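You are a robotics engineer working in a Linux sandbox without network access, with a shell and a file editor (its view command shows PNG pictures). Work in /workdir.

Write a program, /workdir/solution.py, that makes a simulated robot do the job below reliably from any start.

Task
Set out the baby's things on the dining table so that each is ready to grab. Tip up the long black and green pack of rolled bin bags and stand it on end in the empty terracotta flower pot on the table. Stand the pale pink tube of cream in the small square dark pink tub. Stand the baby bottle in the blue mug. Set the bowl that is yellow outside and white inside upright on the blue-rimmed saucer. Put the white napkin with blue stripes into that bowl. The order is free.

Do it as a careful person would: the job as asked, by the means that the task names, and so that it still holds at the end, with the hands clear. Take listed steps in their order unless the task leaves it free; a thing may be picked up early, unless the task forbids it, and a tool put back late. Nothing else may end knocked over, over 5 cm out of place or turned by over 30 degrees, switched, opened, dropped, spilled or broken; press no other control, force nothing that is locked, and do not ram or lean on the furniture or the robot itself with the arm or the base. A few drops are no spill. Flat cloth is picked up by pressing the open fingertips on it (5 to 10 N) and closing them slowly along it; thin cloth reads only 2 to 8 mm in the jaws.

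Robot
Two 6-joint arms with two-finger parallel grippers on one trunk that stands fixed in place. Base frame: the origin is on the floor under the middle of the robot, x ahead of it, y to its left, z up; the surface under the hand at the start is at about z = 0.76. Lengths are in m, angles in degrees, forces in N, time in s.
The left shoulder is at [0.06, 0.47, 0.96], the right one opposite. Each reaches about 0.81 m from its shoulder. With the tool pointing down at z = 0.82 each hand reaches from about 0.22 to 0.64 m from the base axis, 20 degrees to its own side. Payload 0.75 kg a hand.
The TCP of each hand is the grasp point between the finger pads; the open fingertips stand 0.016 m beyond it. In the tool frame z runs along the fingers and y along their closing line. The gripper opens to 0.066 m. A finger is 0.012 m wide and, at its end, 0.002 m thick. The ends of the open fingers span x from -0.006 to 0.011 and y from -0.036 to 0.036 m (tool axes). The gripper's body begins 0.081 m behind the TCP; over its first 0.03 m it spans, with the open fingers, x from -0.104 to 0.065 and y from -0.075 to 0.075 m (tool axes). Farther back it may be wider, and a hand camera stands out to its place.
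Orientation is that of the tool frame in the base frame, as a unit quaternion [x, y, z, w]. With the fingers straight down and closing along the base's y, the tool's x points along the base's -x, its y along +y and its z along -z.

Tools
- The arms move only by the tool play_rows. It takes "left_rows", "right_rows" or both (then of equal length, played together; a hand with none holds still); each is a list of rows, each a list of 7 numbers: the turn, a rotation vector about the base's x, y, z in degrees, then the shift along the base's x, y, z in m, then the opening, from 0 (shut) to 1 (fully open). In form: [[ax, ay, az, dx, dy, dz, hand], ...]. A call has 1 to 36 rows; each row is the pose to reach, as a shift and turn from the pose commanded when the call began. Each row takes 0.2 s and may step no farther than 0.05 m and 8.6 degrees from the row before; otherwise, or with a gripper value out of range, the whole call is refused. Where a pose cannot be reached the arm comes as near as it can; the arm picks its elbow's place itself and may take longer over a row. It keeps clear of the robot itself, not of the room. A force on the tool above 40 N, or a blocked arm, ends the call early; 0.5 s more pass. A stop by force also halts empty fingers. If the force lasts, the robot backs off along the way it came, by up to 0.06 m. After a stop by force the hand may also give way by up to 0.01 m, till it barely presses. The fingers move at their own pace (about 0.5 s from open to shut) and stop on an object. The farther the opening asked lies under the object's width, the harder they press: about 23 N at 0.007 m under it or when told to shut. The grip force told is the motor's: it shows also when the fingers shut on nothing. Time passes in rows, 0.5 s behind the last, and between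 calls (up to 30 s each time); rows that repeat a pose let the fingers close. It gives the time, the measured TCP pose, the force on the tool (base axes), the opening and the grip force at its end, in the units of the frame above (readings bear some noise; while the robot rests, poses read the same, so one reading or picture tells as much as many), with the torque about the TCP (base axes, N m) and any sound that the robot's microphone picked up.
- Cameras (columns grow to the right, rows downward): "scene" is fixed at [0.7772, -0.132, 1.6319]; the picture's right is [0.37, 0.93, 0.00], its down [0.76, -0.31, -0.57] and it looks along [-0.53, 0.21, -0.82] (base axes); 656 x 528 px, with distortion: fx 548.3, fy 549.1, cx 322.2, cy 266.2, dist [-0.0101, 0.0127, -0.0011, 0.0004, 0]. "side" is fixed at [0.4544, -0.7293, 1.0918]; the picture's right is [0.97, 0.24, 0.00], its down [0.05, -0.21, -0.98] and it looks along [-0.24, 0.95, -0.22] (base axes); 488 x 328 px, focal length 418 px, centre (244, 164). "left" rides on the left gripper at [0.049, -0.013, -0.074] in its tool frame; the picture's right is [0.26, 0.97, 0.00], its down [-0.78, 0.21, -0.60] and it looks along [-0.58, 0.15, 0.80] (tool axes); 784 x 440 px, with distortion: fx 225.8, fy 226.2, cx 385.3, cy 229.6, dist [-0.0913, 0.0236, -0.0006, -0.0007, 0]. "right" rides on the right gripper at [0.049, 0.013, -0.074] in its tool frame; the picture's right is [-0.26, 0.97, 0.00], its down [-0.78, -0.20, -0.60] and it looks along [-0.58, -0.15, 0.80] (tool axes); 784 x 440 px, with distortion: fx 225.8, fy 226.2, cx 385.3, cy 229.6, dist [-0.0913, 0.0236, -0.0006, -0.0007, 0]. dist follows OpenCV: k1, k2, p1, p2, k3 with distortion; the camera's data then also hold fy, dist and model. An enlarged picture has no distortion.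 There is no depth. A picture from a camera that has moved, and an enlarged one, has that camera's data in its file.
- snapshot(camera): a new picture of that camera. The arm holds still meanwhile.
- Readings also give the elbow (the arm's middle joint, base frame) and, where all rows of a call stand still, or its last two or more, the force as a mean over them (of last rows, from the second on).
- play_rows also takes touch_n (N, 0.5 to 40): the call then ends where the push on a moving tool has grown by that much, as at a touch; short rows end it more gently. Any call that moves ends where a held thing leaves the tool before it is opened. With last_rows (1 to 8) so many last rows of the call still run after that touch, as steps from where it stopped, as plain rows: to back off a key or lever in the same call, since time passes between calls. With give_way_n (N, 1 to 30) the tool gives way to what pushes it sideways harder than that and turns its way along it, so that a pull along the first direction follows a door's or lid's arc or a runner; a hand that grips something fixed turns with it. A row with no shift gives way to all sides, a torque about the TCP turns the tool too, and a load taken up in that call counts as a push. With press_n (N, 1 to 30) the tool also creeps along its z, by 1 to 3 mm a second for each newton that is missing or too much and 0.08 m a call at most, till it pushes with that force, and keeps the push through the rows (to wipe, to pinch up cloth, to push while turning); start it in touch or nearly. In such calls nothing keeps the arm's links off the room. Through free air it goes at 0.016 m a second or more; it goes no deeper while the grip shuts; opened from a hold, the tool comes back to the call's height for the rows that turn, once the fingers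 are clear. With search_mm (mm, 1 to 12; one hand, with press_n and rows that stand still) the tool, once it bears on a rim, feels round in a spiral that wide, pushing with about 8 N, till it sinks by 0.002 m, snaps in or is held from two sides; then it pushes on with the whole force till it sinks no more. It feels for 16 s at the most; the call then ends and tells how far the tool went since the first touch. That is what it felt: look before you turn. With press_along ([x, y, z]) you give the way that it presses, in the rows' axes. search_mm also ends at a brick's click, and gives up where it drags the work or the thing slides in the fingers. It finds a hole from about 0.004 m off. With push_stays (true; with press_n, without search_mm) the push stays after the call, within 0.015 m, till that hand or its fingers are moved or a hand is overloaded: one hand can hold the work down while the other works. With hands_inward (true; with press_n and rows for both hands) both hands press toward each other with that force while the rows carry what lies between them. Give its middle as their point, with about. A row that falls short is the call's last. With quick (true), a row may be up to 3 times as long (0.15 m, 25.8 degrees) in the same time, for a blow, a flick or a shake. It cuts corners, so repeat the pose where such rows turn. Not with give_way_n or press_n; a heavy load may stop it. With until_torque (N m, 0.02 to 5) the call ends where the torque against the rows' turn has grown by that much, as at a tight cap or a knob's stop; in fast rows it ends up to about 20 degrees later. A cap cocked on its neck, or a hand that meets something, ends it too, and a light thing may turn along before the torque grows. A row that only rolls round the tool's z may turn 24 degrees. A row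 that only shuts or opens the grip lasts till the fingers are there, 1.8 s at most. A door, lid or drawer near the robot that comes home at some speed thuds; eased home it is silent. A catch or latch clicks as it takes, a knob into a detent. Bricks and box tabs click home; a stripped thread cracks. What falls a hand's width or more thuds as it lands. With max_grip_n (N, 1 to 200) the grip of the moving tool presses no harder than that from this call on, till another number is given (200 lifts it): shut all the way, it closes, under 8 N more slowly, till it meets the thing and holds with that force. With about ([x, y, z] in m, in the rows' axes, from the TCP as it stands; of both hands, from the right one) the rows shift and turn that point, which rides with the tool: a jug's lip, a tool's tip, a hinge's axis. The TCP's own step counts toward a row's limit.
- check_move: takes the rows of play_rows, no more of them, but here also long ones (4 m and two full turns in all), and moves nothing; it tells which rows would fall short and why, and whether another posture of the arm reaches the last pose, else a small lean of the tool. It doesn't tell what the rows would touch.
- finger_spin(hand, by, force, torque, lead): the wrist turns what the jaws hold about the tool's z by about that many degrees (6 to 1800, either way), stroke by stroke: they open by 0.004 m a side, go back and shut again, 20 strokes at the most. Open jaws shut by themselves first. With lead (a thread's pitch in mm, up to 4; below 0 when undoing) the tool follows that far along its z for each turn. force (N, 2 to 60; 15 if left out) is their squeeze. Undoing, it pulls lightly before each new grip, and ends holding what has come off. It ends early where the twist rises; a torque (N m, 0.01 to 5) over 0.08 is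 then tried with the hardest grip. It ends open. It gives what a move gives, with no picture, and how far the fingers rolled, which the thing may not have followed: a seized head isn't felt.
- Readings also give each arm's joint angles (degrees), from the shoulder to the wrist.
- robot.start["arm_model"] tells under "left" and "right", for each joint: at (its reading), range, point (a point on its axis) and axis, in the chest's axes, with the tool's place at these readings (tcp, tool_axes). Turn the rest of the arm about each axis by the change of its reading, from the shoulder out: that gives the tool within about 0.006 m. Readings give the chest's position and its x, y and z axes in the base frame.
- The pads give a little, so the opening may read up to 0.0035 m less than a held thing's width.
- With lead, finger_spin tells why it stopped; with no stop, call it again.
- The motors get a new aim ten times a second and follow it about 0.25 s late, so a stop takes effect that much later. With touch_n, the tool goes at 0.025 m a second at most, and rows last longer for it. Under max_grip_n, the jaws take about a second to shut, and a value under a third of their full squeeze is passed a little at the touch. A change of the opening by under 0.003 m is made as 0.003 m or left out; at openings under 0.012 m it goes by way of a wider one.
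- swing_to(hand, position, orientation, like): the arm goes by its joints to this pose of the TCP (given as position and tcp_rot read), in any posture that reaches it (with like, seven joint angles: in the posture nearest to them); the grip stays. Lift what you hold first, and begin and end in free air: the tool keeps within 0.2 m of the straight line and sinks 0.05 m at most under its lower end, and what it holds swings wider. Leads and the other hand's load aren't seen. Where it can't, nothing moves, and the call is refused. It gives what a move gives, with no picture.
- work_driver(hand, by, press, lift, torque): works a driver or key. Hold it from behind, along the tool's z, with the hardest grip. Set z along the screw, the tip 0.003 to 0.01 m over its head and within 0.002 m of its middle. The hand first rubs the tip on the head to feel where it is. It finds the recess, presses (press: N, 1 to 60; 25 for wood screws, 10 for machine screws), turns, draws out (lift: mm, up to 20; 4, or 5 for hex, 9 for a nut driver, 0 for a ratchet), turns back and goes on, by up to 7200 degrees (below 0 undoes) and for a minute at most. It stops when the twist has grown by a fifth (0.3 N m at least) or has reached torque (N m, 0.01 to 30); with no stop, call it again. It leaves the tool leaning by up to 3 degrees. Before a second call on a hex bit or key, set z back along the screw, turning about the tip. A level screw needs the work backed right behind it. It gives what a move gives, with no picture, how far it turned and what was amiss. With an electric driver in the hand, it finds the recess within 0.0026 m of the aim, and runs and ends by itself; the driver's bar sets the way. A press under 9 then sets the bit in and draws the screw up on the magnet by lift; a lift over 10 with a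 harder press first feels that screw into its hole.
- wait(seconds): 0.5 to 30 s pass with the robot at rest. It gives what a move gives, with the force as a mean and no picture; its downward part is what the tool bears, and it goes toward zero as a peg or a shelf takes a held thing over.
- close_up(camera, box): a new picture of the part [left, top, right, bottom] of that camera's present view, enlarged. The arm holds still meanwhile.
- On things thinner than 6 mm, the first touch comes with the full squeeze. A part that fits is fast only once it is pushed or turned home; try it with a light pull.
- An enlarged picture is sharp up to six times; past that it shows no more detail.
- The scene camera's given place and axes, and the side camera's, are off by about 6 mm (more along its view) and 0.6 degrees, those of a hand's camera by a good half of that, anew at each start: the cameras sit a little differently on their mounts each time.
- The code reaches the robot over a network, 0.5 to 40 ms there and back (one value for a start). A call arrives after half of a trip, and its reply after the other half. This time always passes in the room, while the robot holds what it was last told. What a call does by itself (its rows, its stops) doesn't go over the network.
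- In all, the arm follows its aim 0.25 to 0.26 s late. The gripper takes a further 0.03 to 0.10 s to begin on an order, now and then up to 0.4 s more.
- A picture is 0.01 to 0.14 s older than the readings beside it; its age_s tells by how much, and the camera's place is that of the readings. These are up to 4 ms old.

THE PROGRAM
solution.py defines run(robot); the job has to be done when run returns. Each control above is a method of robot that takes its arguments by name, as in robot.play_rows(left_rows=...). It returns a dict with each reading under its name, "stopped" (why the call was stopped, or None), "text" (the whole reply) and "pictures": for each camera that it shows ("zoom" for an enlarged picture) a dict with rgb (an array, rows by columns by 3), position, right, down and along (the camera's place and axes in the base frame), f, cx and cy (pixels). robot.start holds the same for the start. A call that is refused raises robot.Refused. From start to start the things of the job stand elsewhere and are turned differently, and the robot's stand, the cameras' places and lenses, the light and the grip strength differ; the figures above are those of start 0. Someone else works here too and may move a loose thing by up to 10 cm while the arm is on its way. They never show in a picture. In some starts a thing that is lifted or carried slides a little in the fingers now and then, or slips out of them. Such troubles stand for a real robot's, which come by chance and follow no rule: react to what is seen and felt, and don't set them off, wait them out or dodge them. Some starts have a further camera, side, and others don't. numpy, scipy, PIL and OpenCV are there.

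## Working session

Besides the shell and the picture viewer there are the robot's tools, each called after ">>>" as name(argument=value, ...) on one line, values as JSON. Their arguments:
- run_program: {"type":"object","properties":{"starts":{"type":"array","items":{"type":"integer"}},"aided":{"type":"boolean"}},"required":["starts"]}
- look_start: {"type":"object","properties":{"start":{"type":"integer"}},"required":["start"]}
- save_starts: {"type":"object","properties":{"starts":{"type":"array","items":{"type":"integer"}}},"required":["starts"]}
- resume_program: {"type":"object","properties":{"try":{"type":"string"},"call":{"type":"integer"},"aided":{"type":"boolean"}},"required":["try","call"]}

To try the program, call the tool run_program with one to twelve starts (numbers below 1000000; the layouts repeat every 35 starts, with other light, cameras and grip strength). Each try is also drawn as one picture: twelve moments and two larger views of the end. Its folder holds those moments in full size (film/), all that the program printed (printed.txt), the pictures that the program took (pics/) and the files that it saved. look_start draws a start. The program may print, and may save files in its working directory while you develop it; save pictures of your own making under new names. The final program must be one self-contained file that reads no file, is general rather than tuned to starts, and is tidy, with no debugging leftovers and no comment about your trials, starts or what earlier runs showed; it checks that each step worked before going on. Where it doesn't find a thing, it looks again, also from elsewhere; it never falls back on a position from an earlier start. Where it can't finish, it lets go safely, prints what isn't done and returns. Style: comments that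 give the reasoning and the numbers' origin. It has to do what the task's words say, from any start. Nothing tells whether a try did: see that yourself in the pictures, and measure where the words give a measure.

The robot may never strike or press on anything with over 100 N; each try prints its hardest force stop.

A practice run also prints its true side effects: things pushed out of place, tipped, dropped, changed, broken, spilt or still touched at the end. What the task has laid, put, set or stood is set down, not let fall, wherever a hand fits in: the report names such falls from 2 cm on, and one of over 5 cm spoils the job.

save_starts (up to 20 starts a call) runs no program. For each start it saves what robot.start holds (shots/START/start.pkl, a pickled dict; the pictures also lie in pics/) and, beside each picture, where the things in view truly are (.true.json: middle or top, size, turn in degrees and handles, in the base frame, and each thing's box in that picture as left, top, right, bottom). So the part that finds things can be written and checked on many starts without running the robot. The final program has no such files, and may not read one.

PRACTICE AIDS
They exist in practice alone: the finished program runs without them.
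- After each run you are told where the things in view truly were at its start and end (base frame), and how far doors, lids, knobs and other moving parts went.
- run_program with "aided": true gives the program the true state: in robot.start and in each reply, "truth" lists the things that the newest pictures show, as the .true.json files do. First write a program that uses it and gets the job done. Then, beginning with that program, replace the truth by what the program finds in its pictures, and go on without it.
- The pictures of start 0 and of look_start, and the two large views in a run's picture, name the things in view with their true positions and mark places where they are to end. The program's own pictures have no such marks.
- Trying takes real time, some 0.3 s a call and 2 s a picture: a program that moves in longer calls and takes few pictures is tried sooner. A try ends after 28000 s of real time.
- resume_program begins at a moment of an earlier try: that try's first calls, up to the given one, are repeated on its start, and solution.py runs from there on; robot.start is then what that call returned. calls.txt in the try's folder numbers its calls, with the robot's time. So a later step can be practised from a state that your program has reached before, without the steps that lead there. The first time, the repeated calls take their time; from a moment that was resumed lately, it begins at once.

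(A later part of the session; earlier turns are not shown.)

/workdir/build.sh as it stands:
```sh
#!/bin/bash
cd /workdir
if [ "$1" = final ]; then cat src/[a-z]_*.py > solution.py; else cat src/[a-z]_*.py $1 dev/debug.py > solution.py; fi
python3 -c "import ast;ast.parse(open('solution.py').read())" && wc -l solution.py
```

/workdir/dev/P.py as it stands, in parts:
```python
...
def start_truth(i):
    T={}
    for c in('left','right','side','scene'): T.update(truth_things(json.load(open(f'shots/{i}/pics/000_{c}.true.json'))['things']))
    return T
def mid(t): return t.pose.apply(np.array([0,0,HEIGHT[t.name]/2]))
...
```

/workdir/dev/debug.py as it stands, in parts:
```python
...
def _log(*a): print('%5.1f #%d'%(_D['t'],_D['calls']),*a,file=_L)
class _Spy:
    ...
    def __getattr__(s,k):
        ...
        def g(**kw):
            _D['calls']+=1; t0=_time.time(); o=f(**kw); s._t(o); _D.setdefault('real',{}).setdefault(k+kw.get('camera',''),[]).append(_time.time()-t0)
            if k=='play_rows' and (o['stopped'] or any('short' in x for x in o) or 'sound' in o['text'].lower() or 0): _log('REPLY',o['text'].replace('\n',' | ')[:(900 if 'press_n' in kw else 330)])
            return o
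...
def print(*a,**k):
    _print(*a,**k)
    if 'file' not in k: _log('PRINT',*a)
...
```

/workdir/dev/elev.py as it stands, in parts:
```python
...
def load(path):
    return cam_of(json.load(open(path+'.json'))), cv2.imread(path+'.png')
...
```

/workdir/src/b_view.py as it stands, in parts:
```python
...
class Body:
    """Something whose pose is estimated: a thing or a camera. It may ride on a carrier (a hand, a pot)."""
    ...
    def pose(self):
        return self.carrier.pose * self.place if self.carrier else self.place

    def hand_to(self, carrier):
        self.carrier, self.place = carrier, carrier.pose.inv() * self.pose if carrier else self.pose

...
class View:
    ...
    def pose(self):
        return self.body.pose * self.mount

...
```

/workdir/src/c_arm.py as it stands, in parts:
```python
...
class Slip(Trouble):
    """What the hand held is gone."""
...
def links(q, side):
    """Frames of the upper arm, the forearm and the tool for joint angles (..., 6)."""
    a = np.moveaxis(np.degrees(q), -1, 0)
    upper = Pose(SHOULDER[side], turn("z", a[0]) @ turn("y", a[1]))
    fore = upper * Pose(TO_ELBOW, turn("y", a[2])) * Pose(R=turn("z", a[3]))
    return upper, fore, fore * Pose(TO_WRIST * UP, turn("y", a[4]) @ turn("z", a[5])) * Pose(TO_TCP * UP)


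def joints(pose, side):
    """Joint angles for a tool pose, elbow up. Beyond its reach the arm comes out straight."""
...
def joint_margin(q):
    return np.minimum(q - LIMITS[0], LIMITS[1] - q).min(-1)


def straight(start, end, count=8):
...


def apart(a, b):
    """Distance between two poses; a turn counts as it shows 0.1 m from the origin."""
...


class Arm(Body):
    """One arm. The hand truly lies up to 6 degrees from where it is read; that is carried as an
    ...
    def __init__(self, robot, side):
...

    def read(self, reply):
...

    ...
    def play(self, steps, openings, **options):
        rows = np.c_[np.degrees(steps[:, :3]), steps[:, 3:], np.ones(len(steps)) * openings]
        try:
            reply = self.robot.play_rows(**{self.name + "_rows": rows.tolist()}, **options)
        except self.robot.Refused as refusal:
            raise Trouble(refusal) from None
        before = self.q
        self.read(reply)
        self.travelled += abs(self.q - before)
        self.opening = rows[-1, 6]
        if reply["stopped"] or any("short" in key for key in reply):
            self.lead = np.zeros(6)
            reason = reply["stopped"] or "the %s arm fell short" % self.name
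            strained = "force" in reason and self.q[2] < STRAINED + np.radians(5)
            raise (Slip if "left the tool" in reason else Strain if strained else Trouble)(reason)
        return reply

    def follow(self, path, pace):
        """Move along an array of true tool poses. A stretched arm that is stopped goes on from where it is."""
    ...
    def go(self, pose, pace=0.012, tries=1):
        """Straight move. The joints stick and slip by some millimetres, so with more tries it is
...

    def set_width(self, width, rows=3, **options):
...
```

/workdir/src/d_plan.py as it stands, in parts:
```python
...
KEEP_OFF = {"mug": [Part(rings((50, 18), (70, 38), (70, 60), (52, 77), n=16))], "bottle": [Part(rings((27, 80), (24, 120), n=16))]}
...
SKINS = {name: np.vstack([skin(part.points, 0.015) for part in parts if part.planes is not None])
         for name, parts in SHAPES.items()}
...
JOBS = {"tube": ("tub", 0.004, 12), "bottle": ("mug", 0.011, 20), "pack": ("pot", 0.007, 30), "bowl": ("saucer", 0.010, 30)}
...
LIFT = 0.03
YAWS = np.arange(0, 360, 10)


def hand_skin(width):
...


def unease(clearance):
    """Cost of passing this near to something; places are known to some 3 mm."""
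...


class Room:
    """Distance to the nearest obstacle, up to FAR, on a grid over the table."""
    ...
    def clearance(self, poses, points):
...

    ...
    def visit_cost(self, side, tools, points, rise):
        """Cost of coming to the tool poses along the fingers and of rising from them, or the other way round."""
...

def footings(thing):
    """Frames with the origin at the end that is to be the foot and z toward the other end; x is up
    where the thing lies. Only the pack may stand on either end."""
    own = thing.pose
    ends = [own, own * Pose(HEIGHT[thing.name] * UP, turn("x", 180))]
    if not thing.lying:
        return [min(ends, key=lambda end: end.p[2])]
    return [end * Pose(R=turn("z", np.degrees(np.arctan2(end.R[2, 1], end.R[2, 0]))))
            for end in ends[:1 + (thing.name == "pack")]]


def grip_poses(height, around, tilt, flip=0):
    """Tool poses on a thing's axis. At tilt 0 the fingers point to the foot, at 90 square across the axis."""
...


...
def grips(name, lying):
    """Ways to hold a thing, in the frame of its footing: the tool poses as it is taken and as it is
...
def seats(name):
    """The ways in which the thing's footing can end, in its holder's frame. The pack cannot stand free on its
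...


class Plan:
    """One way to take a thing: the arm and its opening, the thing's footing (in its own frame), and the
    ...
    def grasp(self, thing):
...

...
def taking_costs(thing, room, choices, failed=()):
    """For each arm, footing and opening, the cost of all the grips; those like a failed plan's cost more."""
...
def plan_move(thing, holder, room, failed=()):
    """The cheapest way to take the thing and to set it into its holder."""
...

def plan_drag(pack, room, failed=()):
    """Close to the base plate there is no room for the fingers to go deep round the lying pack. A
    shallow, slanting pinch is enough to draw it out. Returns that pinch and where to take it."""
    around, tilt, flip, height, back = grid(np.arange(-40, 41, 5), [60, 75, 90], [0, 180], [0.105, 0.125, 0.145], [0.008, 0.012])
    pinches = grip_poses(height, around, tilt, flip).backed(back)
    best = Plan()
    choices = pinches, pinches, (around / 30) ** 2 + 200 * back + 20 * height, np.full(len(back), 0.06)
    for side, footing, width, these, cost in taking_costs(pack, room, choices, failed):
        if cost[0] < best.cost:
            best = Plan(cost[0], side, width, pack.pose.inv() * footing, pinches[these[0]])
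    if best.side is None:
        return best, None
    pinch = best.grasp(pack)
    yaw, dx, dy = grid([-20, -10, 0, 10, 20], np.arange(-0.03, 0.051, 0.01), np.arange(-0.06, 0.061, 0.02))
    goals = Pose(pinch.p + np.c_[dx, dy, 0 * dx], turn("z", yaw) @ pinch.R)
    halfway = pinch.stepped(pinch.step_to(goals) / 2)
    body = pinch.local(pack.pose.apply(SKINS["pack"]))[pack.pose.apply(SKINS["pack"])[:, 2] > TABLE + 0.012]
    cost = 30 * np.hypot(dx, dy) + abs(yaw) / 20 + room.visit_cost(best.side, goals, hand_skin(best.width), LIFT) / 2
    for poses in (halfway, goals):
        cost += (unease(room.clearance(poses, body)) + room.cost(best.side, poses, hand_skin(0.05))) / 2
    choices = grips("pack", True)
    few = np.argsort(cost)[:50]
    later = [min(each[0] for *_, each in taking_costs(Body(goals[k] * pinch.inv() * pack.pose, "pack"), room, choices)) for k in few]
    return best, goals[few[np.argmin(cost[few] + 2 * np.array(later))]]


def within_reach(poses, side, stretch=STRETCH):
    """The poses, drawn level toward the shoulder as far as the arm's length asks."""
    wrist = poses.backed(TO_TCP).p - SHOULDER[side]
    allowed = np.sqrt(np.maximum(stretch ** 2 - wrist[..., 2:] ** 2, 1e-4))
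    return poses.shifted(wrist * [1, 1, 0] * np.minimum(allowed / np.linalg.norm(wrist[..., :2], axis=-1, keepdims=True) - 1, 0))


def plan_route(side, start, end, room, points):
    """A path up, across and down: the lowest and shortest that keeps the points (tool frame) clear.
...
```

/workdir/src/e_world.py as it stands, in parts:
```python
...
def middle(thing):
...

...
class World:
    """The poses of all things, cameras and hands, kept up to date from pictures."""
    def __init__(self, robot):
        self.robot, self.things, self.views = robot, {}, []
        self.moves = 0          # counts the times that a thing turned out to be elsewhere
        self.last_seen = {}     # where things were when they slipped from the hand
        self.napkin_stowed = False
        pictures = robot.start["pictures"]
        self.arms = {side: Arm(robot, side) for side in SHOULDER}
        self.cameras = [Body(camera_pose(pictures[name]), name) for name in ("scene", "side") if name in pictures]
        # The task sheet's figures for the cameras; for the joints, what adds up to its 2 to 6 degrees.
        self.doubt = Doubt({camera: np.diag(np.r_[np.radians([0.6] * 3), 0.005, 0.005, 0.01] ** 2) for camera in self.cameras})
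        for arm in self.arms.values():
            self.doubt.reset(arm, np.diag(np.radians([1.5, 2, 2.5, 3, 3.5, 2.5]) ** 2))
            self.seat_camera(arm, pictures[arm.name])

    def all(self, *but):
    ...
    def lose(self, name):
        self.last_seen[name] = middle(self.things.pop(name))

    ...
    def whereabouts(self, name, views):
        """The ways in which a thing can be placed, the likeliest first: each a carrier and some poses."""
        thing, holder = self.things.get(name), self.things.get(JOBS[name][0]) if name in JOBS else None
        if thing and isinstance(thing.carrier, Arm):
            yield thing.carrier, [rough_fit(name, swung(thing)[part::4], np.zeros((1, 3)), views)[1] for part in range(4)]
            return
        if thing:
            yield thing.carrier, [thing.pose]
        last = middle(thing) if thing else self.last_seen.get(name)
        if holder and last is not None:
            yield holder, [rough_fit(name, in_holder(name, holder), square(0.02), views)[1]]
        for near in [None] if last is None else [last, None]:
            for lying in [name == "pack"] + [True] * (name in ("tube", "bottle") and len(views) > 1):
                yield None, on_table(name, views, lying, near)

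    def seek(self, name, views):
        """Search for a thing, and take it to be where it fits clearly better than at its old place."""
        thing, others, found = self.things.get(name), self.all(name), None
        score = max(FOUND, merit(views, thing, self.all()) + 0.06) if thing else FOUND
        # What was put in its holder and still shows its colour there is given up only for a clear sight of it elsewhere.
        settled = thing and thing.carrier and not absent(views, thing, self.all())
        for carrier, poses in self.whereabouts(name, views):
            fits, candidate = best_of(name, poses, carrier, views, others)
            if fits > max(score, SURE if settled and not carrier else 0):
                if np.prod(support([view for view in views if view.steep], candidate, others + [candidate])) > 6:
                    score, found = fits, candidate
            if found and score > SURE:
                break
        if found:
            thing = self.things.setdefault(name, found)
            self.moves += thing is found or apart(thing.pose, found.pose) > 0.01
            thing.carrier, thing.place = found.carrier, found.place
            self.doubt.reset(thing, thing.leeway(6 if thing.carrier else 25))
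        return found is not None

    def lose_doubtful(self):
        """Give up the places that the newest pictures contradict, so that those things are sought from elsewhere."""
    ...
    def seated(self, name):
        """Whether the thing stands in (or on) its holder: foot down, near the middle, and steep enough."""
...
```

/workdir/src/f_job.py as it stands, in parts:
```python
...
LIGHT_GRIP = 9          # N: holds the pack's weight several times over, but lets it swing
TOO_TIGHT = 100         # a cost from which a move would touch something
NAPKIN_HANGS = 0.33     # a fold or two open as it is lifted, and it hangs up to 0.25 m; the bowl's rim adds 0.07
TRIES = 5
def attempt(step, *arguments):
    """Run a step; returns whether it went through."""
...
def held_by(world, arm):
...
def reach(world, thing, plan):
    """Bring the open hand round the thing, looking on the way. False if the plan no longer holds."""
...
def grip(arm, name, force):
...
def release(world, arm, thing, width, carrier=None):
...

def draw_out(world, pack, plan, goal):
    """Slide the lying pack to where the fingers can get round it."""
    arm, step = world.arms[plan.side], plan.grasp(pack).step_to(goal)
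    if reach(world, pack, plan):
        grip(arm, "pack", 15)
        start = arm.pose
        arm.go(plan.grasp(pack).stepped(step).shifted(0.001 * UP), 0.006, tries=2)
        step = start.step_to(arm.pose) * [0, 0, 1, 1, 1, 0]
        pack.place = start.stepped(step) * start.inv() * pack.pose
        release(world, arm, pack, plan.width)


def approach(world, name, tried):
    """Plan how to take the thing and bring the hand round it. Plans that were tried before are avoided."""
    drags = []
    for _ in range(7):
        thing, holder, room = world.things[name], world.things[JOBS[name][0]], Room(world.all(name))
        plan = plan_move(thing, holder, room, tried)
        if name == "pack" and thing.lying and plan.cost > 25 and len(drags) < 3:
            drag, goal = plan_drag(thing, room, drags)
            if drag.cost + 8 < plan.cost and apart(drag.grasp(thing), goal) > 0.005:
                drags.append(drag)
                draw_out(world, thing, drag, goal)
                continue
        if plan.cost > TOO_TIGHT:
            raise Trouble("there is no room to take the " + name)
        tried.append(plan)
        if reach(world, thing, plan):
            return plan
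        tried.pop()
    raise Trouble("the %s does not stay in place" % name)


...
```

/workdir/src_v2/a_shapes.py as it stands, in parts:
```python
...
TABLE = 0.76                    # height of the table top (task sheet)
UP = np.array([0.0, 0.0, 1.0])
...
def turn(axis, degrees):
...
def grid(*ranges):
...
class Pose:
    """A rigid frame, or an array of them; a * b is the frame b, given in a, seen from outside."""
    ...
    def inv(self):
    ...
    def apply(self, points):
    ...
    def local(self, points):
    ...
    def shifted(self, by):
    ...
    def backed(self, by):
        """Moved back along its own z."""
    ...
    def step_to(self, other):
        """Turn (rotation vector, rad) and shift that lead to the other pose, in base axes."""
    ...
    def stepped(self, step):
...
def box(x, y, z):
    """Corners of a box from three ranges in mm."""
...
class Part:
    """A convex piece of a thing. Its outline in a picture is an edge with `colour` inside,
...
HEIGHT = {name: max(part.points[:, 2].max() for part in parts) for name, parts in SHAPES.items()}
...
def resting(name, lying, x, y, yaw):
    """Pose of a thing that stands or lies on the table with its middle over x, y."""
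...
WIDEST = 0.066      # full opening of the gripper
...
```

View /workdir/view/d.png

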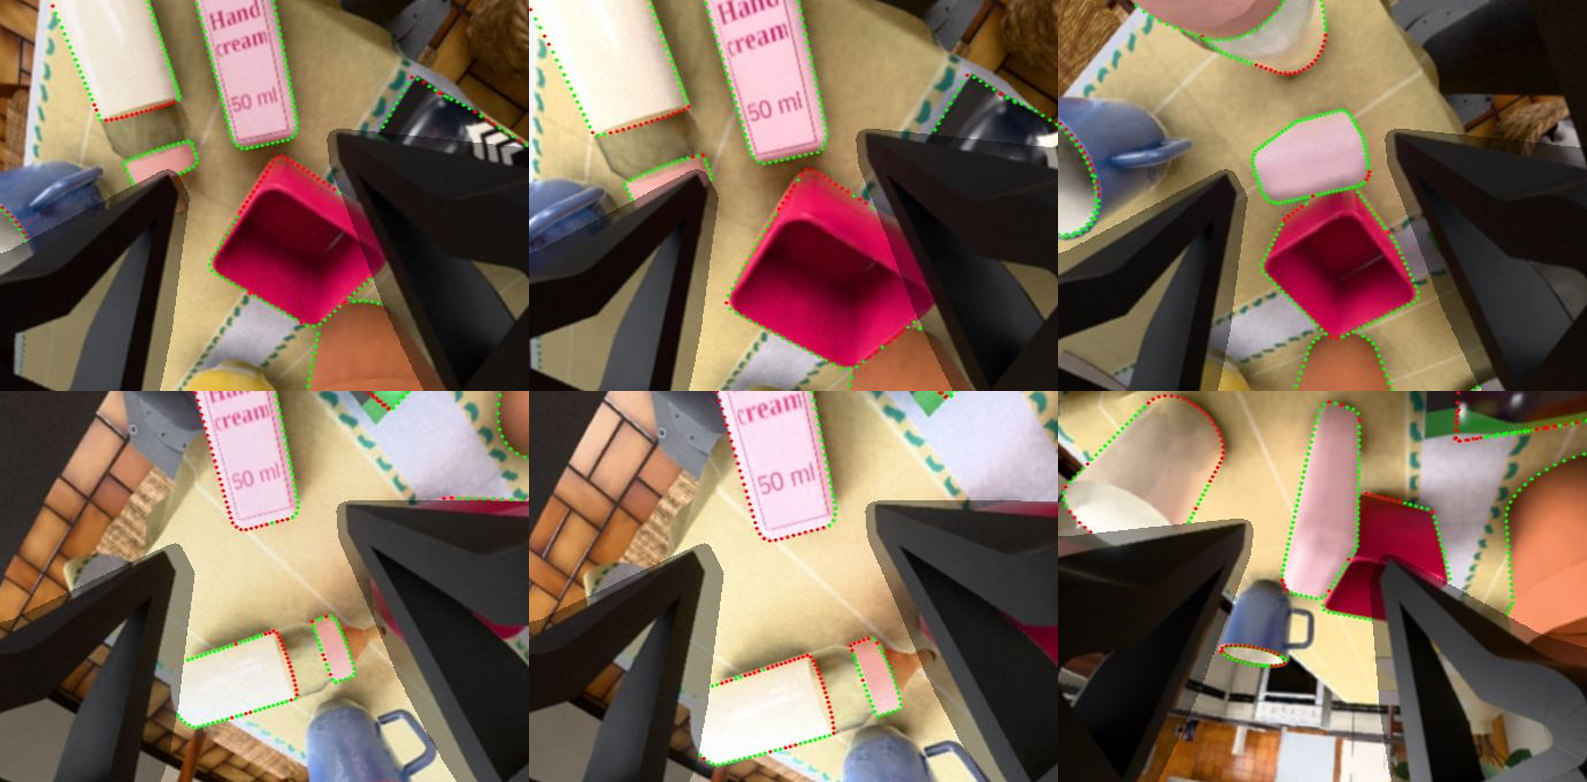

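```bash
cd /workdir && python3 - <<'EOF'
import pickle,numpy as np
np.set_printoptions(precision=0,suppress=True,linewidth=200)
D=pickle.load(open('runs/019_start56/dbg.pkl','rb'))
for m in D['moves'][22:36]:
    print(m[0],np.degrees(m[1]),'want',np.degrees(m[3]),'got',np.degrees(m[5]),'%.3f'%m[6])
EOF
sed -n 82,90p runs/019_start56/calls.txt | cut -c1-300
```

```text
right [ 55. -32. 119.  -3.  92.  16.] want [ 58.  29.  91.  24.  58. 103.] got [ 58.  30.  91.  23.  58. 103.] 0.066
right [ 58.  30.  91.  23.  58. 103.] want [ 57.  32.  93.  25.  53. 101.] got [ 57.  32.  92.  25.  54. 102.] 0.066
right [ 57.  32.  92.  25.  54. 102.] want [ 59.  35.  93.  27.  49. 102.] got [ 59.  35.  94.  27.  48. 102.] 0.066
right [ 59.  35.  94.  27.  48. 102.] want [ 60.  39.  93.  28.  45. 101.] got [ 60.  38.  93.  28.  45. 101.] 0.065
right [ 60.  38.  93.  28.  45. 101.] want [ 60.  39.  93.  28.  45. 101.] got [ 60.  38.  93.  29.  44. 101.] 0.065
right [ 60.  38.  93.  29.  44. 101.] want [ 60.  39.  93.  28.  45. 101.] got [ 60.  38.  93.  28.  44. 102.] 0.065
right [ 60.  38.  93.  28.  44. 102.] want [ 60.  39.  93.  28.  45. 101.] got [ 60.  38.  93.  28.  44. 102.] 0.066
right [ 60.  38.  93.  28.  44. 102.] want [ 60.  39.  93.  28.  45. 101.] got [ 60.  38.  93.  28.  45. 101.] 0.065
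right [ 60.  39.  92.  29.  44. 101.] want [ 78.  64.  36. -29. 114. 139.] got [ 64.  39.  89.  15.  51. 117.] 0.045
right [ 64.  39.  89.  15.  51. 117.] want [ 64.  36.  88.  14.  55. 118.] got [ 64.  38.  88.  14.  56. 119.] 0.046
right [ 64.  38.  88.  14.  56. 119.] want [ 64.  35.  87.  13.  60. 121.] got [ 64.  35.  87.  13.  60. 121.] 0.046
right [ 64.  35.  87.  13.  60. 121.] want [ 77.  40.  79. -86.  48. 104.] got [ 77.  39.  80. -86.  48. 105.] 0.045
right [ 77.  39.  80. -86.  48. 105.] want [62. 37. 66. -6. 38. -7.] got [61. 37. 66. -4. 38. -8.] 0.045
right [61. 37. 66. -4. 38. -8.] want [ 62.  38.  66.  -2.  37. -11.] got [ 62.  37.  67.  -2.  37. -11.] 0.045
82 103.4 s play_rows
83 108.3 s play_rows
84 110.3 s play_rows
85 112.0 s play_rows
86 113.1 s play_rows
87 113.1 s snapshot
88 113.2 s snapshot
89 113.2 s snapshot
90 116.1 s play_rows
```

```bash
cd /workdir && grep -n -A7 '^103.4' runs/019_start56/log.txt | cut -c1-420 | head -30; python3 - <<'EOF'
import pickle,numpy as np
D=pickle.load(open('/workdir/runs/019_start56/dbg.pkl','rb')); print(D.keys())
EOF
```

```text
64:103.4 #82   move right to [239.9 -18.7 783.2] tilt 23 len 7 top 789 err [ 0.6 -0.5 -0.1] [3.  1.6 5.8] w 65.3
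65-108.3 #83   width 0 -> 47.3 force 7.2 hand moved [ 5.8  3.7 -1.4]
66-110.3 #85   move right to [239.9 -18.7 855.2] tilt 43 len 72 top 855 err [46.5 29.1 -0.8] [-10.8  -4.  -65.7] w 45.5
67-110.3 #85 PRINT Trying again: row 1 steps farther than a row can; nothing moved
68-112.0 #86   move right to [229.1 -22.7 819.5] tilt 14 len 30 top 820 err [-2.7  1.2 -0.8] [ -4.   -7.1 -18.4] w 46.2
69-113.1 #87   width 0 -> 46.2 force 10.0 hand moved [0.1 0.4 1.3]
70-113.1 #90 look 14 right hand by [-0.2  0.3 -0.6] [ 0.4 -0.8  0.2] shift [-4.  2.  0.]  | pack err [-1.8 -4.3  0.1] tilt 90/2 z 0.786 | tube* err [-2.9  1.  -1.5] tilt 85/86 z 0.795 sup tube 0.77/26
71-113.1 #90 PRINT Trying again: the tube cannot be set down as it is held
dict_keys(['truth', 'n', 't', 'moves', 'looks', 'calls', 'real'])
```

```bash
cd /workdir && cat > dev/x_probe.py <<'EOF'


def run(robot):
    robot.start.setdefault("pictures", {})
    arm = Arm.__new__(Arm); Body.__init__(arm, None, "right")
    arm.robot, arm.offset, arm.lead, arm.opening, arm.travelled = robot, np.zeros(6), np.zeros(6), 0.0, np.zeros(6)
    arm.read(robot.start)
    print(robot.start["text"][:900])
    end = links(np.radians([78., 64., 36., -29., 114., 139.]), "right")[2]
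    path = straight(arm.pose, end, 9)
    print(np.degrees(joints(path, "right")).round())
    play = arm.play
    def spy(steps, *a, **k):
        print(len(steps), "rows; check:", robot.check_move(right_rows=np.c_[np.degrees(steps[:, :3]), steps[:, 3:], np.zeros(len(steps))].tolist())["text"][:700])
        r = play(steps, *a, **k); print(list(r), r["text"][:1500]); return r
    arm.play = spy
    attempt(arm.drive, path, 0.01)
EOF
./build.sh dev/x_probe.py
```

```text
1676 solution.py
```

>>> resume_program(try="019_start56", call=83, aided=true)

```text
start 56: the program ran to its end; ended at 110 s after 4 calls; force stops 0; side effects: hand cream is still touched; picture: runs/020_start56/film.png
truly, at the start (base frame, m): roll of bin bags middle [0.229, 0.16, 0.786], turned -90.0 degrees; hand cream tube middle [0.242, -0.003, 0.815], turned -162.0 degrees; pink caddy top [0.347, 0.052, 0.764], turned -32.0 degrees; baby bottle middle [0.282, -0.082, 0.842], turned -14.0 degrees; tea mug top [0.405, -0.111, 0.765], turned -82.0 degrees; breakfast bowl middle [0.538, 0.127, 0.793], turned 64.0 degrees; saucer middle [0.27, 0.35, 0.769], turned -90.0 degrees; napkin middle [0.431, 0.421, 0.762], its own corners [[0.347, 0.47, 0.76], [0.347, 0.47, 0.761], [0.346, 0.469, 0.761], [0.347, 0.47, 0.761]], 28% lying open; tea mug middle [0.407, -0.125, 0.805], turned -82.0 degrees; sponge caddy middle [0.347, 0.052, 0.792], turned -32.0 degrees; charm magnet middle [0.42, 0.694, 1.017], turned 0.0 degrees; tissue middle [0.375, 0.545, 0.837], its own corners [[0.286, 0.588, 0.828], [0.296, 0.481, 0.837], [0.464, 0.503, 0.828], [0.454, 0.608, 0.836]], 84% lying open; charm magnet middle [0.34, 0.694, 1.023], turned 0.0 degrees; charm magnet middle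 [0.51, 0.694, 1.076], turned 0.0 degrees; charm magnet middle [0.275, 0.694, 1.042], turned 0.0 degrees; flower pot middle [0.37, 0.197, 0.814], turned 80.0 degrees
truly, at the end (base frame, m): roll of bin bags middle [0.229, 0.16, 0.786], turned -90.0 degrees; hand cream tube middle [0.224, 0.014, 0.786], turned -154.0 degrees; baby bottle middle [0.336, -0.063, 0.787], turned -32.0 degrees; tea mug top [0.405, -0.111, 0.765], turned -82.0 degrees; breakfast bowl middle [0.538, 0.127, 0.793], turned 64.0 degrees; saucer middle [0.27, 0.35, 0.769], turned -90.0 degrees; napkin middle [0.431, 0.421, 0.762], its own corners [[0.347, 0.47, 0.76], [0.347, 0.47, 0.761], [0.346, 0.469, 0.761], [0.347, 0.47, 0.761]], 28% lying open; sponge caddy middle [0.365, 0.085, 0.792], turned -27.0 degrees; tea mug middle [0.407, -0.125, 0.805], turned -82.0 degrees; flower pot middle [0.37, 0.197, 0.814], turned 80.0 degrees; charm magnet middle [0.22, 0.694, 1.023], turned 0.0 degrees; tissue middle [0.375, 0.545, 0.837], its own corners [[0.286, 0.588, 0.828], [0.296, 0.481, 0.837], [0.464, 0.503, 0.828], [0.454, 0.608, 0.836]], 84% lying open; charm magnet middle [0.275, 0.694, 1.042], turned 0.0 degrees; charm magnet middle [0.34, 0.694, 1.023], turned 0.0 degrees; tissue box middle [0.375, 0.545, 0.794], turned -90.0 degrees; tea towel middle [0.238, 0.756, 1.124], its own corners [[0.139, 0.693, 1.121], [0.146, 0.693, 1.123], [0.144, 0.695, 1.123], [0.143, 0.706, 1.126]], 27% lying open
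.9, 0.0, 92.0, 28.8, 43.8, 100.3]
right_elbow: [0.179, -0.268, 1.1561]
right joints allow a turn about the tool's z of: [0.0, -140.0]
chest position: [-0.0001, 0.0001, 0.9601]
chest axes: [[1.0, 0.0, 0.0], [0.0, 1.0, 0.0], [0.0, 0.0, 1.0]]
[[ 60.  39.  92.  29.  44. 100.]
 [ 63.  39.  88.  16.  49. 114.]
 [ 65.  40.  83.   6.  56. 124.]
 [ 68.  41.  78.  -2.  64. 131.]
 [ 71.  44.  71.  -8.  73. 136.]
 [ 73.  48.  64. -13.  83. 139.]
 [ 75.  52.  56. -18.  93. 141.]
 [ 77.  57.  47. -23. 103. 141.]
 [ 78.  64.  36. -29. 114. 139.]]
13 rows; check: right hand would fall short: row 6, 7, 8, 9, 10, 11, 12, 13 (row 6: the arm would meet the robot's body; short by 0.004 m and 4.0 degrees; no clear posture reaches the last pose from here; it does with the tool turned by [5.0, 13.0, -6.0] degrees about the base axes)
['stopped', 'text', 't', 'left_position', 'left_tcp_rot', 'left_wrist_force', 'left_moment', 'left_gripper_width', 'left_grasp_force', 'left_joint angles', 'left_elbow', 'right_position', 'right_tcp_rot', 'right_wrist_force', 'right_moment', 'right_gripper_width', 'right_grasp_force', 'right_joint angles', 'right_elbow', 'right hand out of reach, approached as far as the arm can', "right joints allow a turn about the tool's z of", 'chest position', 'chest axes', 'truth', 'pictures'] t: 110.0
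left_position: [0.1675, 0.3216, 1.0695]
left_tcp_rot: [0.32, 0.947, -0.01, 0.011]
left_wrist_force: [0.1, -1.7, 0.2]
left_moment: [-0.05, 0.0, -0.01]
left_gripper_width: 0.066
left_grasp_force: 0.0
left_joint angles: [53.8, -34.6, 0.0, 119.2, 0.2, 93.7, 16.5]
left_elbow: [-0.012, 0.568, 1.2409]
right_position: [0.2394, -0.0148, 0.7763]
right_tcp_rot: [0.509, 0.858, 0.003, -0.071]
right_wrist_force: [0.4, -9.3, 14.8]
right_moment: [0.74, -0.48, -0.11]
right_gripper_width: 0.0455
right_grasp_force: 7.0
right_joint angles: [65.2, 40.6, 0.0, 85.1, 10.1, 53.5, 120.6]
right_elbow: [0.1611, -0.252, 1.149]
right hand out of reach, approached as far as the arm can: row 6 (row 6: the arm would meet the robot's body; short by 0.004 m and 4.0 degrees)
right joints allow a turn about the tool's z of: [50.0, -290.0]
chest position: [-0.0001, 0.0002, 0.9601]
chest axes: [[1.0, 0.0, 0.0], [0.0, 1.0, -0.0001], [0.0, 0.0001, 1.0]]
6 rows; check: right hand would fall short: row 1, 2, 3, 4, 5, 6 (row 1: the arm would meet the robot's body; short by 0.004 m and 10.0 degrees; another posture of the arm reaches the last pose)
Trouble: row 1 steps farther than a row can; nothing moved
```

```bash
cd /workdir && cp -r src src_v3 && python3 - <<'EOF'
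import re
def sub(f,a,b):
    s=open(f).read(); assert s.count(a)==1,(f,a,s.count(a)); open(f,'w').write(s.replace(a,b))
sub('src/c_arm.py','any("short" in key for key in reply)','any("out of reach" in key for key in reply)')
sub('dev/debug.py',"any('short' in x for x in o)","any('short' in x or 'reach' in x for x in o)")
sub('dev/debug.py',"_log('REPLY',o['text']","_log('REPLY',[(x,o[x]) for x in o if 'reach' in x],o['text']")
s=open('src/d_plan.py').read()
a=s.index('def plan_drag'); b=s.index('def within_reach')
s=s[:a]+'''# Where a lying thing is pinched to draw it out: tilts, heights from its footing, and how far short of its axis.
PINCHES = {"pack": ([60, 75, 90], [0.105, 0.125, 0.145], [0.008, 0.012]),
           "bottle": ([60, 90, 120], [0.015, 0.04, 0.07, 0.124], [0.004, 0.012]),
           "tube": ([60, 90, 120], [0.015, 0.055, 0.095], [0.012])}


def plan_drag(thing, room, failed=()):
    """Close to the base plate or to other things there is no room to take a lying thing and tip it up.
    A shallow, slanting pinch anywhere along it is enough to draw it out. Returns that pinch and where to take it."""
    name, best = thing.name, Plan()
    around, flip, tilt, height, back = grid(np.arange(-40, 41, 5), [0, 180], *PINCHES[name])
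    pinches = grip_poses(height, around, tilt, flip).backed(back)
    cost = (around / (10 if name == "tube" else 30)) ** 2 + 200 * back + 20 * abs(height - HEIGHT[name] / 2)
    choices = pinches, pinches, cost, np.full(len(back), WIDEST if name == "bottle" else 0.06)
    for side, footing, width, these, cost in taking_costs(thing, room, choices, failed):
        if cost[0] < best.cost:
            best = Plan(cost[0], side, width, thing.pose.inv() * footing, pinches[these[0]])
    if best.cost > TOO_TIGHT:
        return Plan(), None
    pinch, body = best.grasp(thing), thing.pose.apply(SKINS[name])
    yaw, dx, dy = grid([-40, -20, -10, 0, 10, 20, 40], np.arange(-0.07, 0.071, 0.01), np.arange(-0.08, 0.081, 0.02))
    goals = Pose(pinch.p + np.c_[dx, dy, 0 * dx], turn("z", yaw) @ pinch.R)
    body = pinch.local(body[body[:, 2] > TABLE + 0.012])
    cost = 30 * np.hypot(dx, dy) + abs(yaw) / 20 + room.visit_cost(best.side, goals, hand_skin(best.width), LIFT) / 2
    for poses in (pinch.stepped(pinch.step_to(goals) / 2), goals):
        cost += (unease(room.clearance(poses, body)) + room.cost(best.side, poses, hand_skin(0.05))) / 2
    choices = grips(name, True)
    few = np.argsort(cost)[:50]
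    later = [min(each[0] for *_, each in taking_costs(Body(goals[k] * pinch.inv() * thing.pose, name), room, choices)) for k in few]
    return best, goals[few[np.argmin(cost[few] + 2 * np.array(later))]]


'''+s[b:]
s=s.replace('''YAWS = np.arange(0, 360, 10)
''','''YAWS = np.arange(0, 360, 10)
TOO_TIGHT = 100         # a cost from which a move would touch something
''')
open('src/d_plan.py','w').write(s)
sub('src/f_job.py','TOO_TIGHT = 100         # a cost from which a move would touch something\n','')
s=open('src/f_job.py').read()
a=s.index('def draw_out'); b=s.index('def approach')
s=s[:a]+'''def draw_out(world, thing, plan, goal):
    """Slide a lying thing to where the fingers can get round it."""
    arm, step = world.arms[plan.side], plan.grasp(thing).step_to(goal)
    if reach(world, thing, plan):
        grip(arm, thing.name, min(JOBS[thing.name][2], 15))
        start = arm.pose
        arm.go(plan.grasp(thing).stepped(step).shifted(0.001 * UP), 0.006, tries=2)
        step = start.step_to(arm.pose) * [0, 0, 1, 1, 1, 0]
        thing.place = start.stepped(step) * start.inv() * thing.pose
        release(world, arm, thing, plan.width)


'''+s[b:]
s=s.replace('if name == "pack" and thing.lying and plan.cost > 25','if thing.lying and plan.cost > 25').replace('drag.cost + 8 < plan.cost','drag.cost + 10 < plan.cost')
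open('src/f_job.py','w').write(s)
EOF
cat > dev/mc.py <<'EOF'
import sys; sys.path.insert(0,'dev')
from P import *
name,mode,n0,n1=sys.argv[1],sys.argv[2],int(sys.argv[3]),int(sys.argv[4])
RING=KEEP_OFF['mug']; HANDLE=[Part(box((36,72),(-14,14),(18,77)))]
def fallen(seed):
    rng=np.random.default_rng(seed); i=seed%35; T=start_truth(i)
    if 'tissue box' not in T: T['tissue box']=Body(resting('tissue box',False,T['saucer'].pose.p[0]+.105,T['saucer'].pose.p[1]+.195,0),'tissue box')
    a,b=T[name].pose.p,T[JOBS[name][0]].pose.p
    for n in JOBS:
        if n!=name: T[n].place=T[JOBS[n][0]].pose*seats(n)[0]
    KEEP_OFF['mug']=HANDLE; room=Room([t for n,t in T.items() if n!=name])
    for _ in range(300):
        f=a+(b-a)*rng.uniform(0,.6)+rng.normal(0,.01,3); yaw=rng.uniform(0,360)
        p=resting(name,True,0,0,yaw); ax=p.R[:,2]
        c=f+ax*HEIGHT[name]*rng.uniform(.3,.6)+np.cross(ax,UP)*rng.normal(0,.03 if name=='bottle' else .005)
        p=resting(name,True,c[0],c[1],yaw); s=p.apply(SKINS[name])
        if room.clearance(Pose(),s[s[:,2]>TABLE+.008])>0.001 and c[1]>-.25: break
    T[name].place=p; return T
for seed in range(n0,n1):
    T=fallen(seed); KEEP_OFF['mug']=RING if mode=='ring' else HANDLE
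    th,ho=T[name],T[JOBS[name][0]]; room=Room([t for n,t in T.items() if n!=name]); t0=time.time()
    plan=plan_move(th,ho,room); out='%.0f'%plan.cost; m0=mid(th); ax=th.pose.R[:,2]; ds=[]
    while plan.cost>25 and len(ds)<3:
        d,g=plan_drag(th,room,ds)
        if not(d.cost+10<plan.cost and apart(d.grasp(th),g)>.005): out+=' (no drag %.0f)'%d.cost; break
        st=d.grasp(th).step_to(g); th.place=g*d.grasp(th).inv()*th.pose; ds.append(d); plan=plan_move(th,ho,room)
        out+=' -drag %.0f h%.0f by %.0f/%.0f-> %.0f'%(d.cost,1000*d.taken.p[2],1000*np.linalg.norm(st[3:]),np.degrees(st[2]),plan.cost)
    print(seed,m0[:2],ax[:2],out,'%.0fs'%(time.time()-t0),'OK' if plan.cost<100 else 'FAIL',flush=True)
EOF
export OMP_NUM_THREADS=1 OPENBLAS_NUM_THREADS=1
(timeout 550 python3 dev/mc.py bottle ring 0 40 > view/mc_ring.txt 2>&1 &) ; timeout 550 python3 dev/mc.py bottle handle 0 40 > view/mc_handle.txt 2>&1; sleep 5; cat view/mc_ring.txt; echo; cat view/mc_handle.txt
```

```text
0 [ 0.35 -0.22] [ 0.31 -0.95] 6 0s OK
1 [ 0.28 -0.18] [-0.29 -0.96] 5 0s OK
2 [ 0.33 -0.1 ] [0.81 0.59] 155 -drag 1 h70 by 45/-10-> 5 4s OK
3 [ 0.28 -0.24] [-0.83 -0.56] 10 0s OK
4 [ 0.25 -0.22] [-0.18 -0.98] 22 0s OK
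5 [ 0.28 -0.2 ] [-0.94 -0.33] 10 0s OK
6 [ 0.32 -0.12] [0.7  0.72] 10 0s OK
7 [ 0.37 -0.24] [ 0.18 -0.98] 4 0s OK
8 [ 0.26 -0.21] [ 0.04 -1.  ] 7 0s OK
9 [ 0.3  -0.09] [-0.92 -0.4 ] 4 0s OK
10 [ 0.27 -0.24] [-0.64 -0.77] 20 0s OK
11 [ 0.24 -0.22] [-0.6 -0.8] 363 -drag 3 h40 by 0/40-> 4 4s OK
12 [ 0.32 -0.2 ] [ 0.06 -1.  ] 5 0s OK
13 [ 0.32 -0.11] [-0.39  0.92] 3 0s OK
14 [ 0.32 -0.19] [-0.13 -0.99] 7 0s OK
15 [ 0.29 -0.05] [-0.21  0.98] 8 1s OK
16 [ 0.27 -0.13] [-0.96  0.27] 9 0s OK
17 [ 0.36 -0.24] [-0.22 -0.98] 4 0s OK
18 [ 0.46 -0.06] [0.71 0.71] inf -drag 15 h130 by 85/10-> inf -drag 7 h130 by 80/20-> inf -drag 3 h126 by 41/0-> inf 9s FAIL
19 [ 0.3  -0.21] [ 0.37 -0.93] 3 0s OK
20 [ 0.4  -0.14] [ 0.84 -0.54] 415 -drag 9 h9 by 85/-20-> 3 4s OK
21 [ 0.3  -0.04] [-0.96  0.28] 9 0s OK
22 [ 0.42 -0.23] [ 0.97 -0.25] 415 -drag 8 h9 by 72/-20-> 3 4s OK
23 [ 0.3  -0.22] [ 0.58 -0.81] 415 -drag 9 h9 by 20/-20-> 6 4s OK
24 [ 0.33 -0.16] [-0.94  0.35] 3 0s OK
25 [ 0.29 -0.16] [-1.   -0.01] 4 0s OK
26 [ 0.29 -0.13] [-0.39  0.92] 4 0s OK
27 [ 0.22 -0.24] [-0.42 -0.91] 363 -drag 6 h40 by 72/20-> 4 4s OK
28 [ 0.28 -0.12] [-0.41  0.91] 5 0s OK
29 [ 0.27 -0.05] [-0.98  0.18] 7 0s OK
30 [ 0.31 -0.07] [-0.2   0.98] 257 -drag 3 h15 by 72/0-> 6 5s OK
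31 [ 0.31 -0.21] [ 0.45 -0.9 ] 10 0s OK
32 [ 0.37 -0.08] [0.39 0.92] 17 0s OK
33 [ 0.37 -0.19] [ 0.82 -0.57] 415 -drag 3 h15 by 45/-20-> 3 4s OK
34 [ 0.36 -0.16] [ 1.  -0.1] 16 0s OK
35 [ 0.3 -0.2] [-0.82 -0.57] 4 0s OK

0 [ 0.35 -0.22] [ 0.31 -0.95] 4 0s OK
1 [ 0.28 -0.18] [-0.29 -0.96] 5 0s OK
2 [ 0.33 -0.1 ] [0.81 0.59] 23 0s OK
3 [ 0.28 -0.24] [-0.83 -0.56] 10 0s OK
4 [ 0.25 -0.22] [-0.18 -0.98] 22 0s OK
5 [ 0.28 -0.2 ] [-0.94 -0.33] 10 0s OK
6 [ 0.32 -0.12] [0.7  0.72] 10 0s OK
7 [ 0.37 -0.24] [ 0.18 -0.98] 3 0s OK
8 [ 0.26 -0.21] [ 0.04 -1.  ] 7 0s OK
9 [ 0.3  -0.09] [-0.92 -0.4 ] 4 0s OK
10 [ 0.27 -0.24] [-0.64 -0.77] 20 0s OK
11 [ 0.24 -0.22] [-0.6 -0.8] 363 -drag 2 h68 by 20/40-> 4 4s OK
12 [ 0.32 -0.2 ] [ 0.06 -1.  ] 3 0s OK
13 [ 0.32 -0.11] [-0.39  0.92] 3 0s OK
14 [ 0.32 -0.19] [-0.13 -0.99] 3 0s OK
15 [ 0.29 -0.05] [-0.21  0.98] 8 1s OK
16 [ 0.27 -0.13] [-0.96  0.27] 9 0s OK
17 [ 0.36 -0.24] [-0.22 -0.98] 4 0s OK
18 [ 0.46 -0.06] [0.71 0.71] inf -drag 11 h9 by 106/10-> 159 -drag 2 h40 by 67/0-> 6 5s OK
19 [ 0.3  -0.21] [ 0.37 -0.93] 3 0s OK
20 [ 0.4  -0.14] [ 0.84 -0.54] 415 -drag 4 h15 by 63/-10-> 4 4s OK
21 [ 0.3  -0.04] [-0.96  0.28] 9 1s OK
22 [ 0.42 -0.23] [ 0.97 -0.25] 415 -drag 6 h15 by 61/-10-> 3 4s OK
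23 [ 0.3  -0.22] [ 0.58 -0.81] 16 0s OK
24 [ 0.33 -0.16] [-0.94  0.35] 3 0s OK
25 [ 0.29 -0.16] [-1.   -0.01] 4 0s OK
26 [ 0.29 -0.13] [-0.39  0.92] 4 0s OK
27 [ 0.22 -0.24] [-0.42 -0.91] 363 -drag 6 h40 by 57/20-> 4 4s OK
28 [ 0.28 -0.12] [-0.41  0.91] 5 0s OK
29 [ 0.27 -0.05] [-0.98  0.18] 7 0s OK
30 [ 0.31 -0.07] [-0.2   0.98] 257 -drag 3 h15 by 72/0-> 6 5s OK
31 [ 0.31 -0.21] [ 0.45 -0.9 ] 4 0s OK
32 [ 0.37 -0.08] [0.39 0.92] 9 0s OK
33 [ 0.37 -0.19] [ 0.82 -0.57] 394 -drag 3 h15 by 85/0-> 3 4s OK
34 [ 0.36 -0.16] [ 1.  -0.1] 8 0s OK
35 [ 0.3 -0.2] [-0.82 -0.57] 4 0s OK
36 [ 0.31 -0.22] [ 0.12 -0.99] 3 0s OK
37 [ 0.27 -0.09] [0.31 0.95] 9 0s OK
38 [ 0.29 -0.12] [-0.51  0.86] 7 1s OK
39 [ 0.23 -0.03] [-0.34  0.94] 363 -drag 7 h40 by 81/-40-> 12 5s OK
```

```bash
cd /workdir && python3 - <<'EOF'
def sub(f,a,b):
    s=open(f).read(); assert s.count(a)==1,(f,a,s.count(a)); open(f,'w').write(s.replace(a,b))
sub('src/d_plan.py','''def footings(thing):''','''def end_for_end(name):
    return Pose(HEIGHT[name] * UP, turn("x", 180))


def footings(thing):''')
sub('src/d_plan.py','''    own = thing.pose
    ends = [own, own * Pose(HEIGHT[thing.name] * UP, turn("x", 180))]
''','''    ends = [thing.pose, thing.pose * end_for_end(thing.name)]
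''')
sub('src/e_world.py','''        self.last_seen = {}     # where things were when they slipped from the hand''','''        self.lost = {}          # things as they were when they slipped from the hand or from sight''')
sub('src/e_world.py','''        self.last_seen[name] = middle(self.things.pop(name))''','''        self.lost[name] = self.things.pop(name)
        self.lost[name].hand_to(None)''')
sub('src/e_world.py','''        last = middle(thing) if thing else self.last_seen.get(name)
        if holder and last is not None:''','''        last = thing or self.lost.get(name)
        if holder and last:''')
sub('src/e_world.py','''[None] if last is None else [last, None]:''','''[middle(last), None] if last else [None]:''')
sub('src/e_world.py','''        if found:
            thing = self.things.setdefault(name, found)
''','''        if found:
            last = thing or self.lost.get(name)
            # The tube's two ends look alike; but it topples away from its foot, and the way that it leant.
            if name == "tube" and found.lying and last:
                if found.pose.R[:, 2] @ (last.pose.apply(HEIGHT[name] * UP) + middle(found) - 2 * last.pose.p) < 0:
                    found.place = found.place * end_for_end(name)
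            thing = self.things.setdefault(name, found)
''')
EOF
cat > dev/x_drop.py <<'EOF'


# practice of the recovery: each thing is let fall once, somewhere early on its way
_travel = travel
_dropped = set()
_DROP = ("tube", "bottle")
def travel(world, arm, goal):
    load = held_by(world, arm)
    if not load or load[0].name in _dropped or load[0].name not in _DROP:
        return _travel(world, arm, goal)
    thing = load[0]; _dropped.add(thing.name)
    rng = np.random.default_rng(int(abs(thing.pose.p[1]) * 1e6))
    room = Room(world.all(thing.name)); points = np.vstack([hand_skin(arm.width), thing.place.apply(SKINS[thing.name])])
    path = plan_route(arm.name, arm.pose, goal, room, points)[1]
    arm.follow(path[:int(rng.uniform(8, 20))], 0.02)
    if thing.name in ("tube", "bottle"):
        a = rng.uniform(14, 22)
        cands = [arm.pose * Pose(R=turn("y", s * a)) for s in rng.permutation([-1, 1])]
        arm.go(max(cands, key=lambda p: joint_margin(joints(p, arm.name)) > 0.1))
    arm.set_width(min(arm.width + 0.02, 0.066), rows=1)
    raise Slip("practice drop from %.0f mm" % (1000 * (thing.pose.apply(SKINS[thing.name])[:, 2].min() - TABLE)))
World.undone = lambda self: [n for n in _DROP if not self.seated(n)]
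EOF
export OMP_NUM_THREADS=1 OPENBLAS_NUM_THREADS=1
(timeout 300 python3 dev/mc.py tube ring 0 20 > view/mc_a.txt 2>&1 &) ; timeout 300 python3 dev/mc.py tube ring 20 40 > view/mc_b.txt 2>&1; sleep 8; cat view/mc_a.txt view/mc_b.txt; python3 dev/p2.py 0 3 10 18 32; ./build.sh dev/x_drop.py
```

```text
0 [ 0.32 -0.1 ] [ 0.02 -1.  ] 420 -drag 16 h15 by 94/0-> 15 4s OK
1 [0.25 0.07] [-0.24  0.97] 434 -drag 22 h55 by 0/-20-> 274 -drag 21 h95 by 20/0-> 151 (no drag 19) 11s FAIL
2 [0.25 0.01] [-0.59  0.81] 282 -drag 23 h9 by 89/10-> 23 6s OK
3 [ 0.32 -0.11] [ 0.56 -0.83] 36 -drag 11 h9 by 81/-40-> 12 4s OK
4 [0.25 0.02] [0.14 0.99] 43 -drag 15 h95 by 80/-20-> 46 -drag 10 h95 by 20/-20-> 29 (no drag 7) 13s OK
5 [ 0.29 -0.07] [ 0.33 -0.94] 145 -drag 16 h95 by 36/10-> 35 (no drag 7) 7s OK
6 [ 0.34 -0.04] [-0.89  0.46] 9 1s OK
7 [ 0.25 -0.06] [-0.69  0.72] 366 -drag 16 h9 by 80/-40-> 40 -drag 3 h55 by 20/0-> 17 11s OK
8 [ 0.24 -0.04] [-0.73 -0.68] 368 -drag 6 h15 by 40/40-> 23 4s OK
9 [0.33 0.03] [-0.52 -0.85] 27 -drag 10 h101 by 85/40-> 14 5s OK
10 [0.25 0.05] [-0.75  0.67] 367 -drag 9 h55 by 41/40-> 40 -drag 10 h55 by 10/0-> 37 (no drag 5) 14s OK
11 [ 0.32 -0.01] [-0.07  1.  ] 41 -drag 7 h15 by 45/0-> 16 4s OK
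12 [0.3  0.01] [-0.26  0.97] 21 0s OK
13 [ 0.27 -0.1 ] [-0.92 -0.39] 27 -drag 3 h55 by 40/0-> 15 3s OK
14 [ 0.33 -0.08] [ 0.39 -0.92] 418 (no drag inf) 0s FAIL
15 [0.3  0.04] [-0.43  0.9 ] 34 -drag 7 h95 by 41/-10-> 20 3s OK
16 [ 0.33 -0.15] [-0.45 -0.89] 28 -drag 17 h101 by 67/20-> 11 2s OK
17 [ 0.26 -0.12] [-0.92 -0.4 ] 145 -drag 15 h89 by 81/-20-> 15 3s OK
18 [ 0.31 -0.15] [-0.19 -0.98] 10 0s OK
20 [0.25 0.02] [-0.65  0.76] 368 -drag 13 h55 by 81/-40-> 20 5s OK
21 [0.26 0.05] [-0.73  0.68] 367 -drag 16 h89 by 80/40-> 31 -drag 8 h95 by 45/0-> 18 10s OK
22 [ 0.38 -0.08] [0.97 0.23] 425 -drag 27 h9 by 50/-40-> 161 -drag 12 h95 by 54/0-> 26 (no drag 3) 10s OK
23 [ 0.31 -0.02] [-0.82  0.57] 15 1s OK
24 [0.31 0.  ] [-0.39  0.92] 153 -drag 17 h55 by 45/10-> 15 5s OK
25 [ 0.29 -0.13] [ 0.01 -1.  ] 9 0s OK
26 [ 0.28 -0.12] [-0.92 -0.39] 18 0s OK
27 [ 0.25 -0.04] [-0.37  0.93] 278 (no drag inf) 1s FAIL
28 [ 0.37 -0.08] [ 0.31 -0.95] 392 (no drag inf) 0s FAIL
29 [ 0.28 -0.05] [ 0.73 -0.69] 18 0s OK
30 [ 0.26 -0.07] [-0.98 -0.2 ] 144 -drag 3 h55 by 10/-10-> 20 5s OK
31 [ 0.27 -0.11] [-0.1  -0.99] 149 -drag 11 h15 by 82/10-> 15 4s OK
32 [ 0.29 -0.02] [-0.92  0.39] 14 1s OK
33 [0.31 0.01] [-0.53  0.85] 19 1s OK
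34 [0.28 0.06] [0.1 1. ] 158 -drag 6 h55 by 41/-10-> 22 4s OK
35 [ 0.29 -0.06] [-1.   0.1] 30 -drag 10 h95 by 28/10-> 33 -drag 6 h95 by 36/20-> 30 (no drag 8) 14s OK
36 [0.26 0.09] [0.22 0.97] 293 -drag 17 h55 by 20/0-> 160 -drag 18 h95 by 10/-10-> 154 (no drag 21) 11s FAIL
37 [ 0.25 -0.02] [-0.95  0.31] 158 -drag 11 h89 by 94/-20-> 15 6s OK
38 [ 0.29 -0.1 ] [-0.86 -0.51] 16 0s OK
39 [0.25 0.04] [-0.48  0.88] 381 -drag 18 h55 by 0/-40-> 56 -drag 16 h55 by 80/-40-> 27 (no drag 7) 9s OK
 0 tube l c  7 e 71/ 60/ 89 t30 L+0 | bott r c  3 e113/ 72/ 76 t 8 L+0 | pack ld c  8 e116/ 68/ 73 t23 L+1 | bowl l c  3 e 62/ 59/121 t18 L+0
 3 tube r c  9 e 74/ 61/ 66 t15 L+0 | bott r c  3 e101/ 68/ 73 t 0 L+0 | pack l c 10 e104/ 67/ 72 t37 L-1 | bowl l c  5 e 58/ 57/ 96 t27 L+0
10 tube l c  5 e 94/ 71/ 74 t30 L+0 | bott r c  3 e115/ 66/ 70 t 0 L+0 | pack ld c  6 e113/ 68/ 72 t 7 L+1 | bowl l c  3 e 72/ 68/119 t18 L+0
18 tube r c  6 e 77/ 66/ 74 t30 L+0 | bott r c  4 e117/ 59/ 60 t15 L+0 | pack rd c 17 e 46/ 46/ 55 t16 L-1 | bowl l c  2 e 79/ 74/115 t16 L+0
32 tube l c  7 e 69/ 59/ 94 t23 L+0 | bott l c  9 e 75/ 51/ 51 t53 L+0 | pack ld c  7 e110/ 91/ 96 t 0 L+1 | bowl l c  5 e 87/ 77/118 t18 L+0
1696 solution.py
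```

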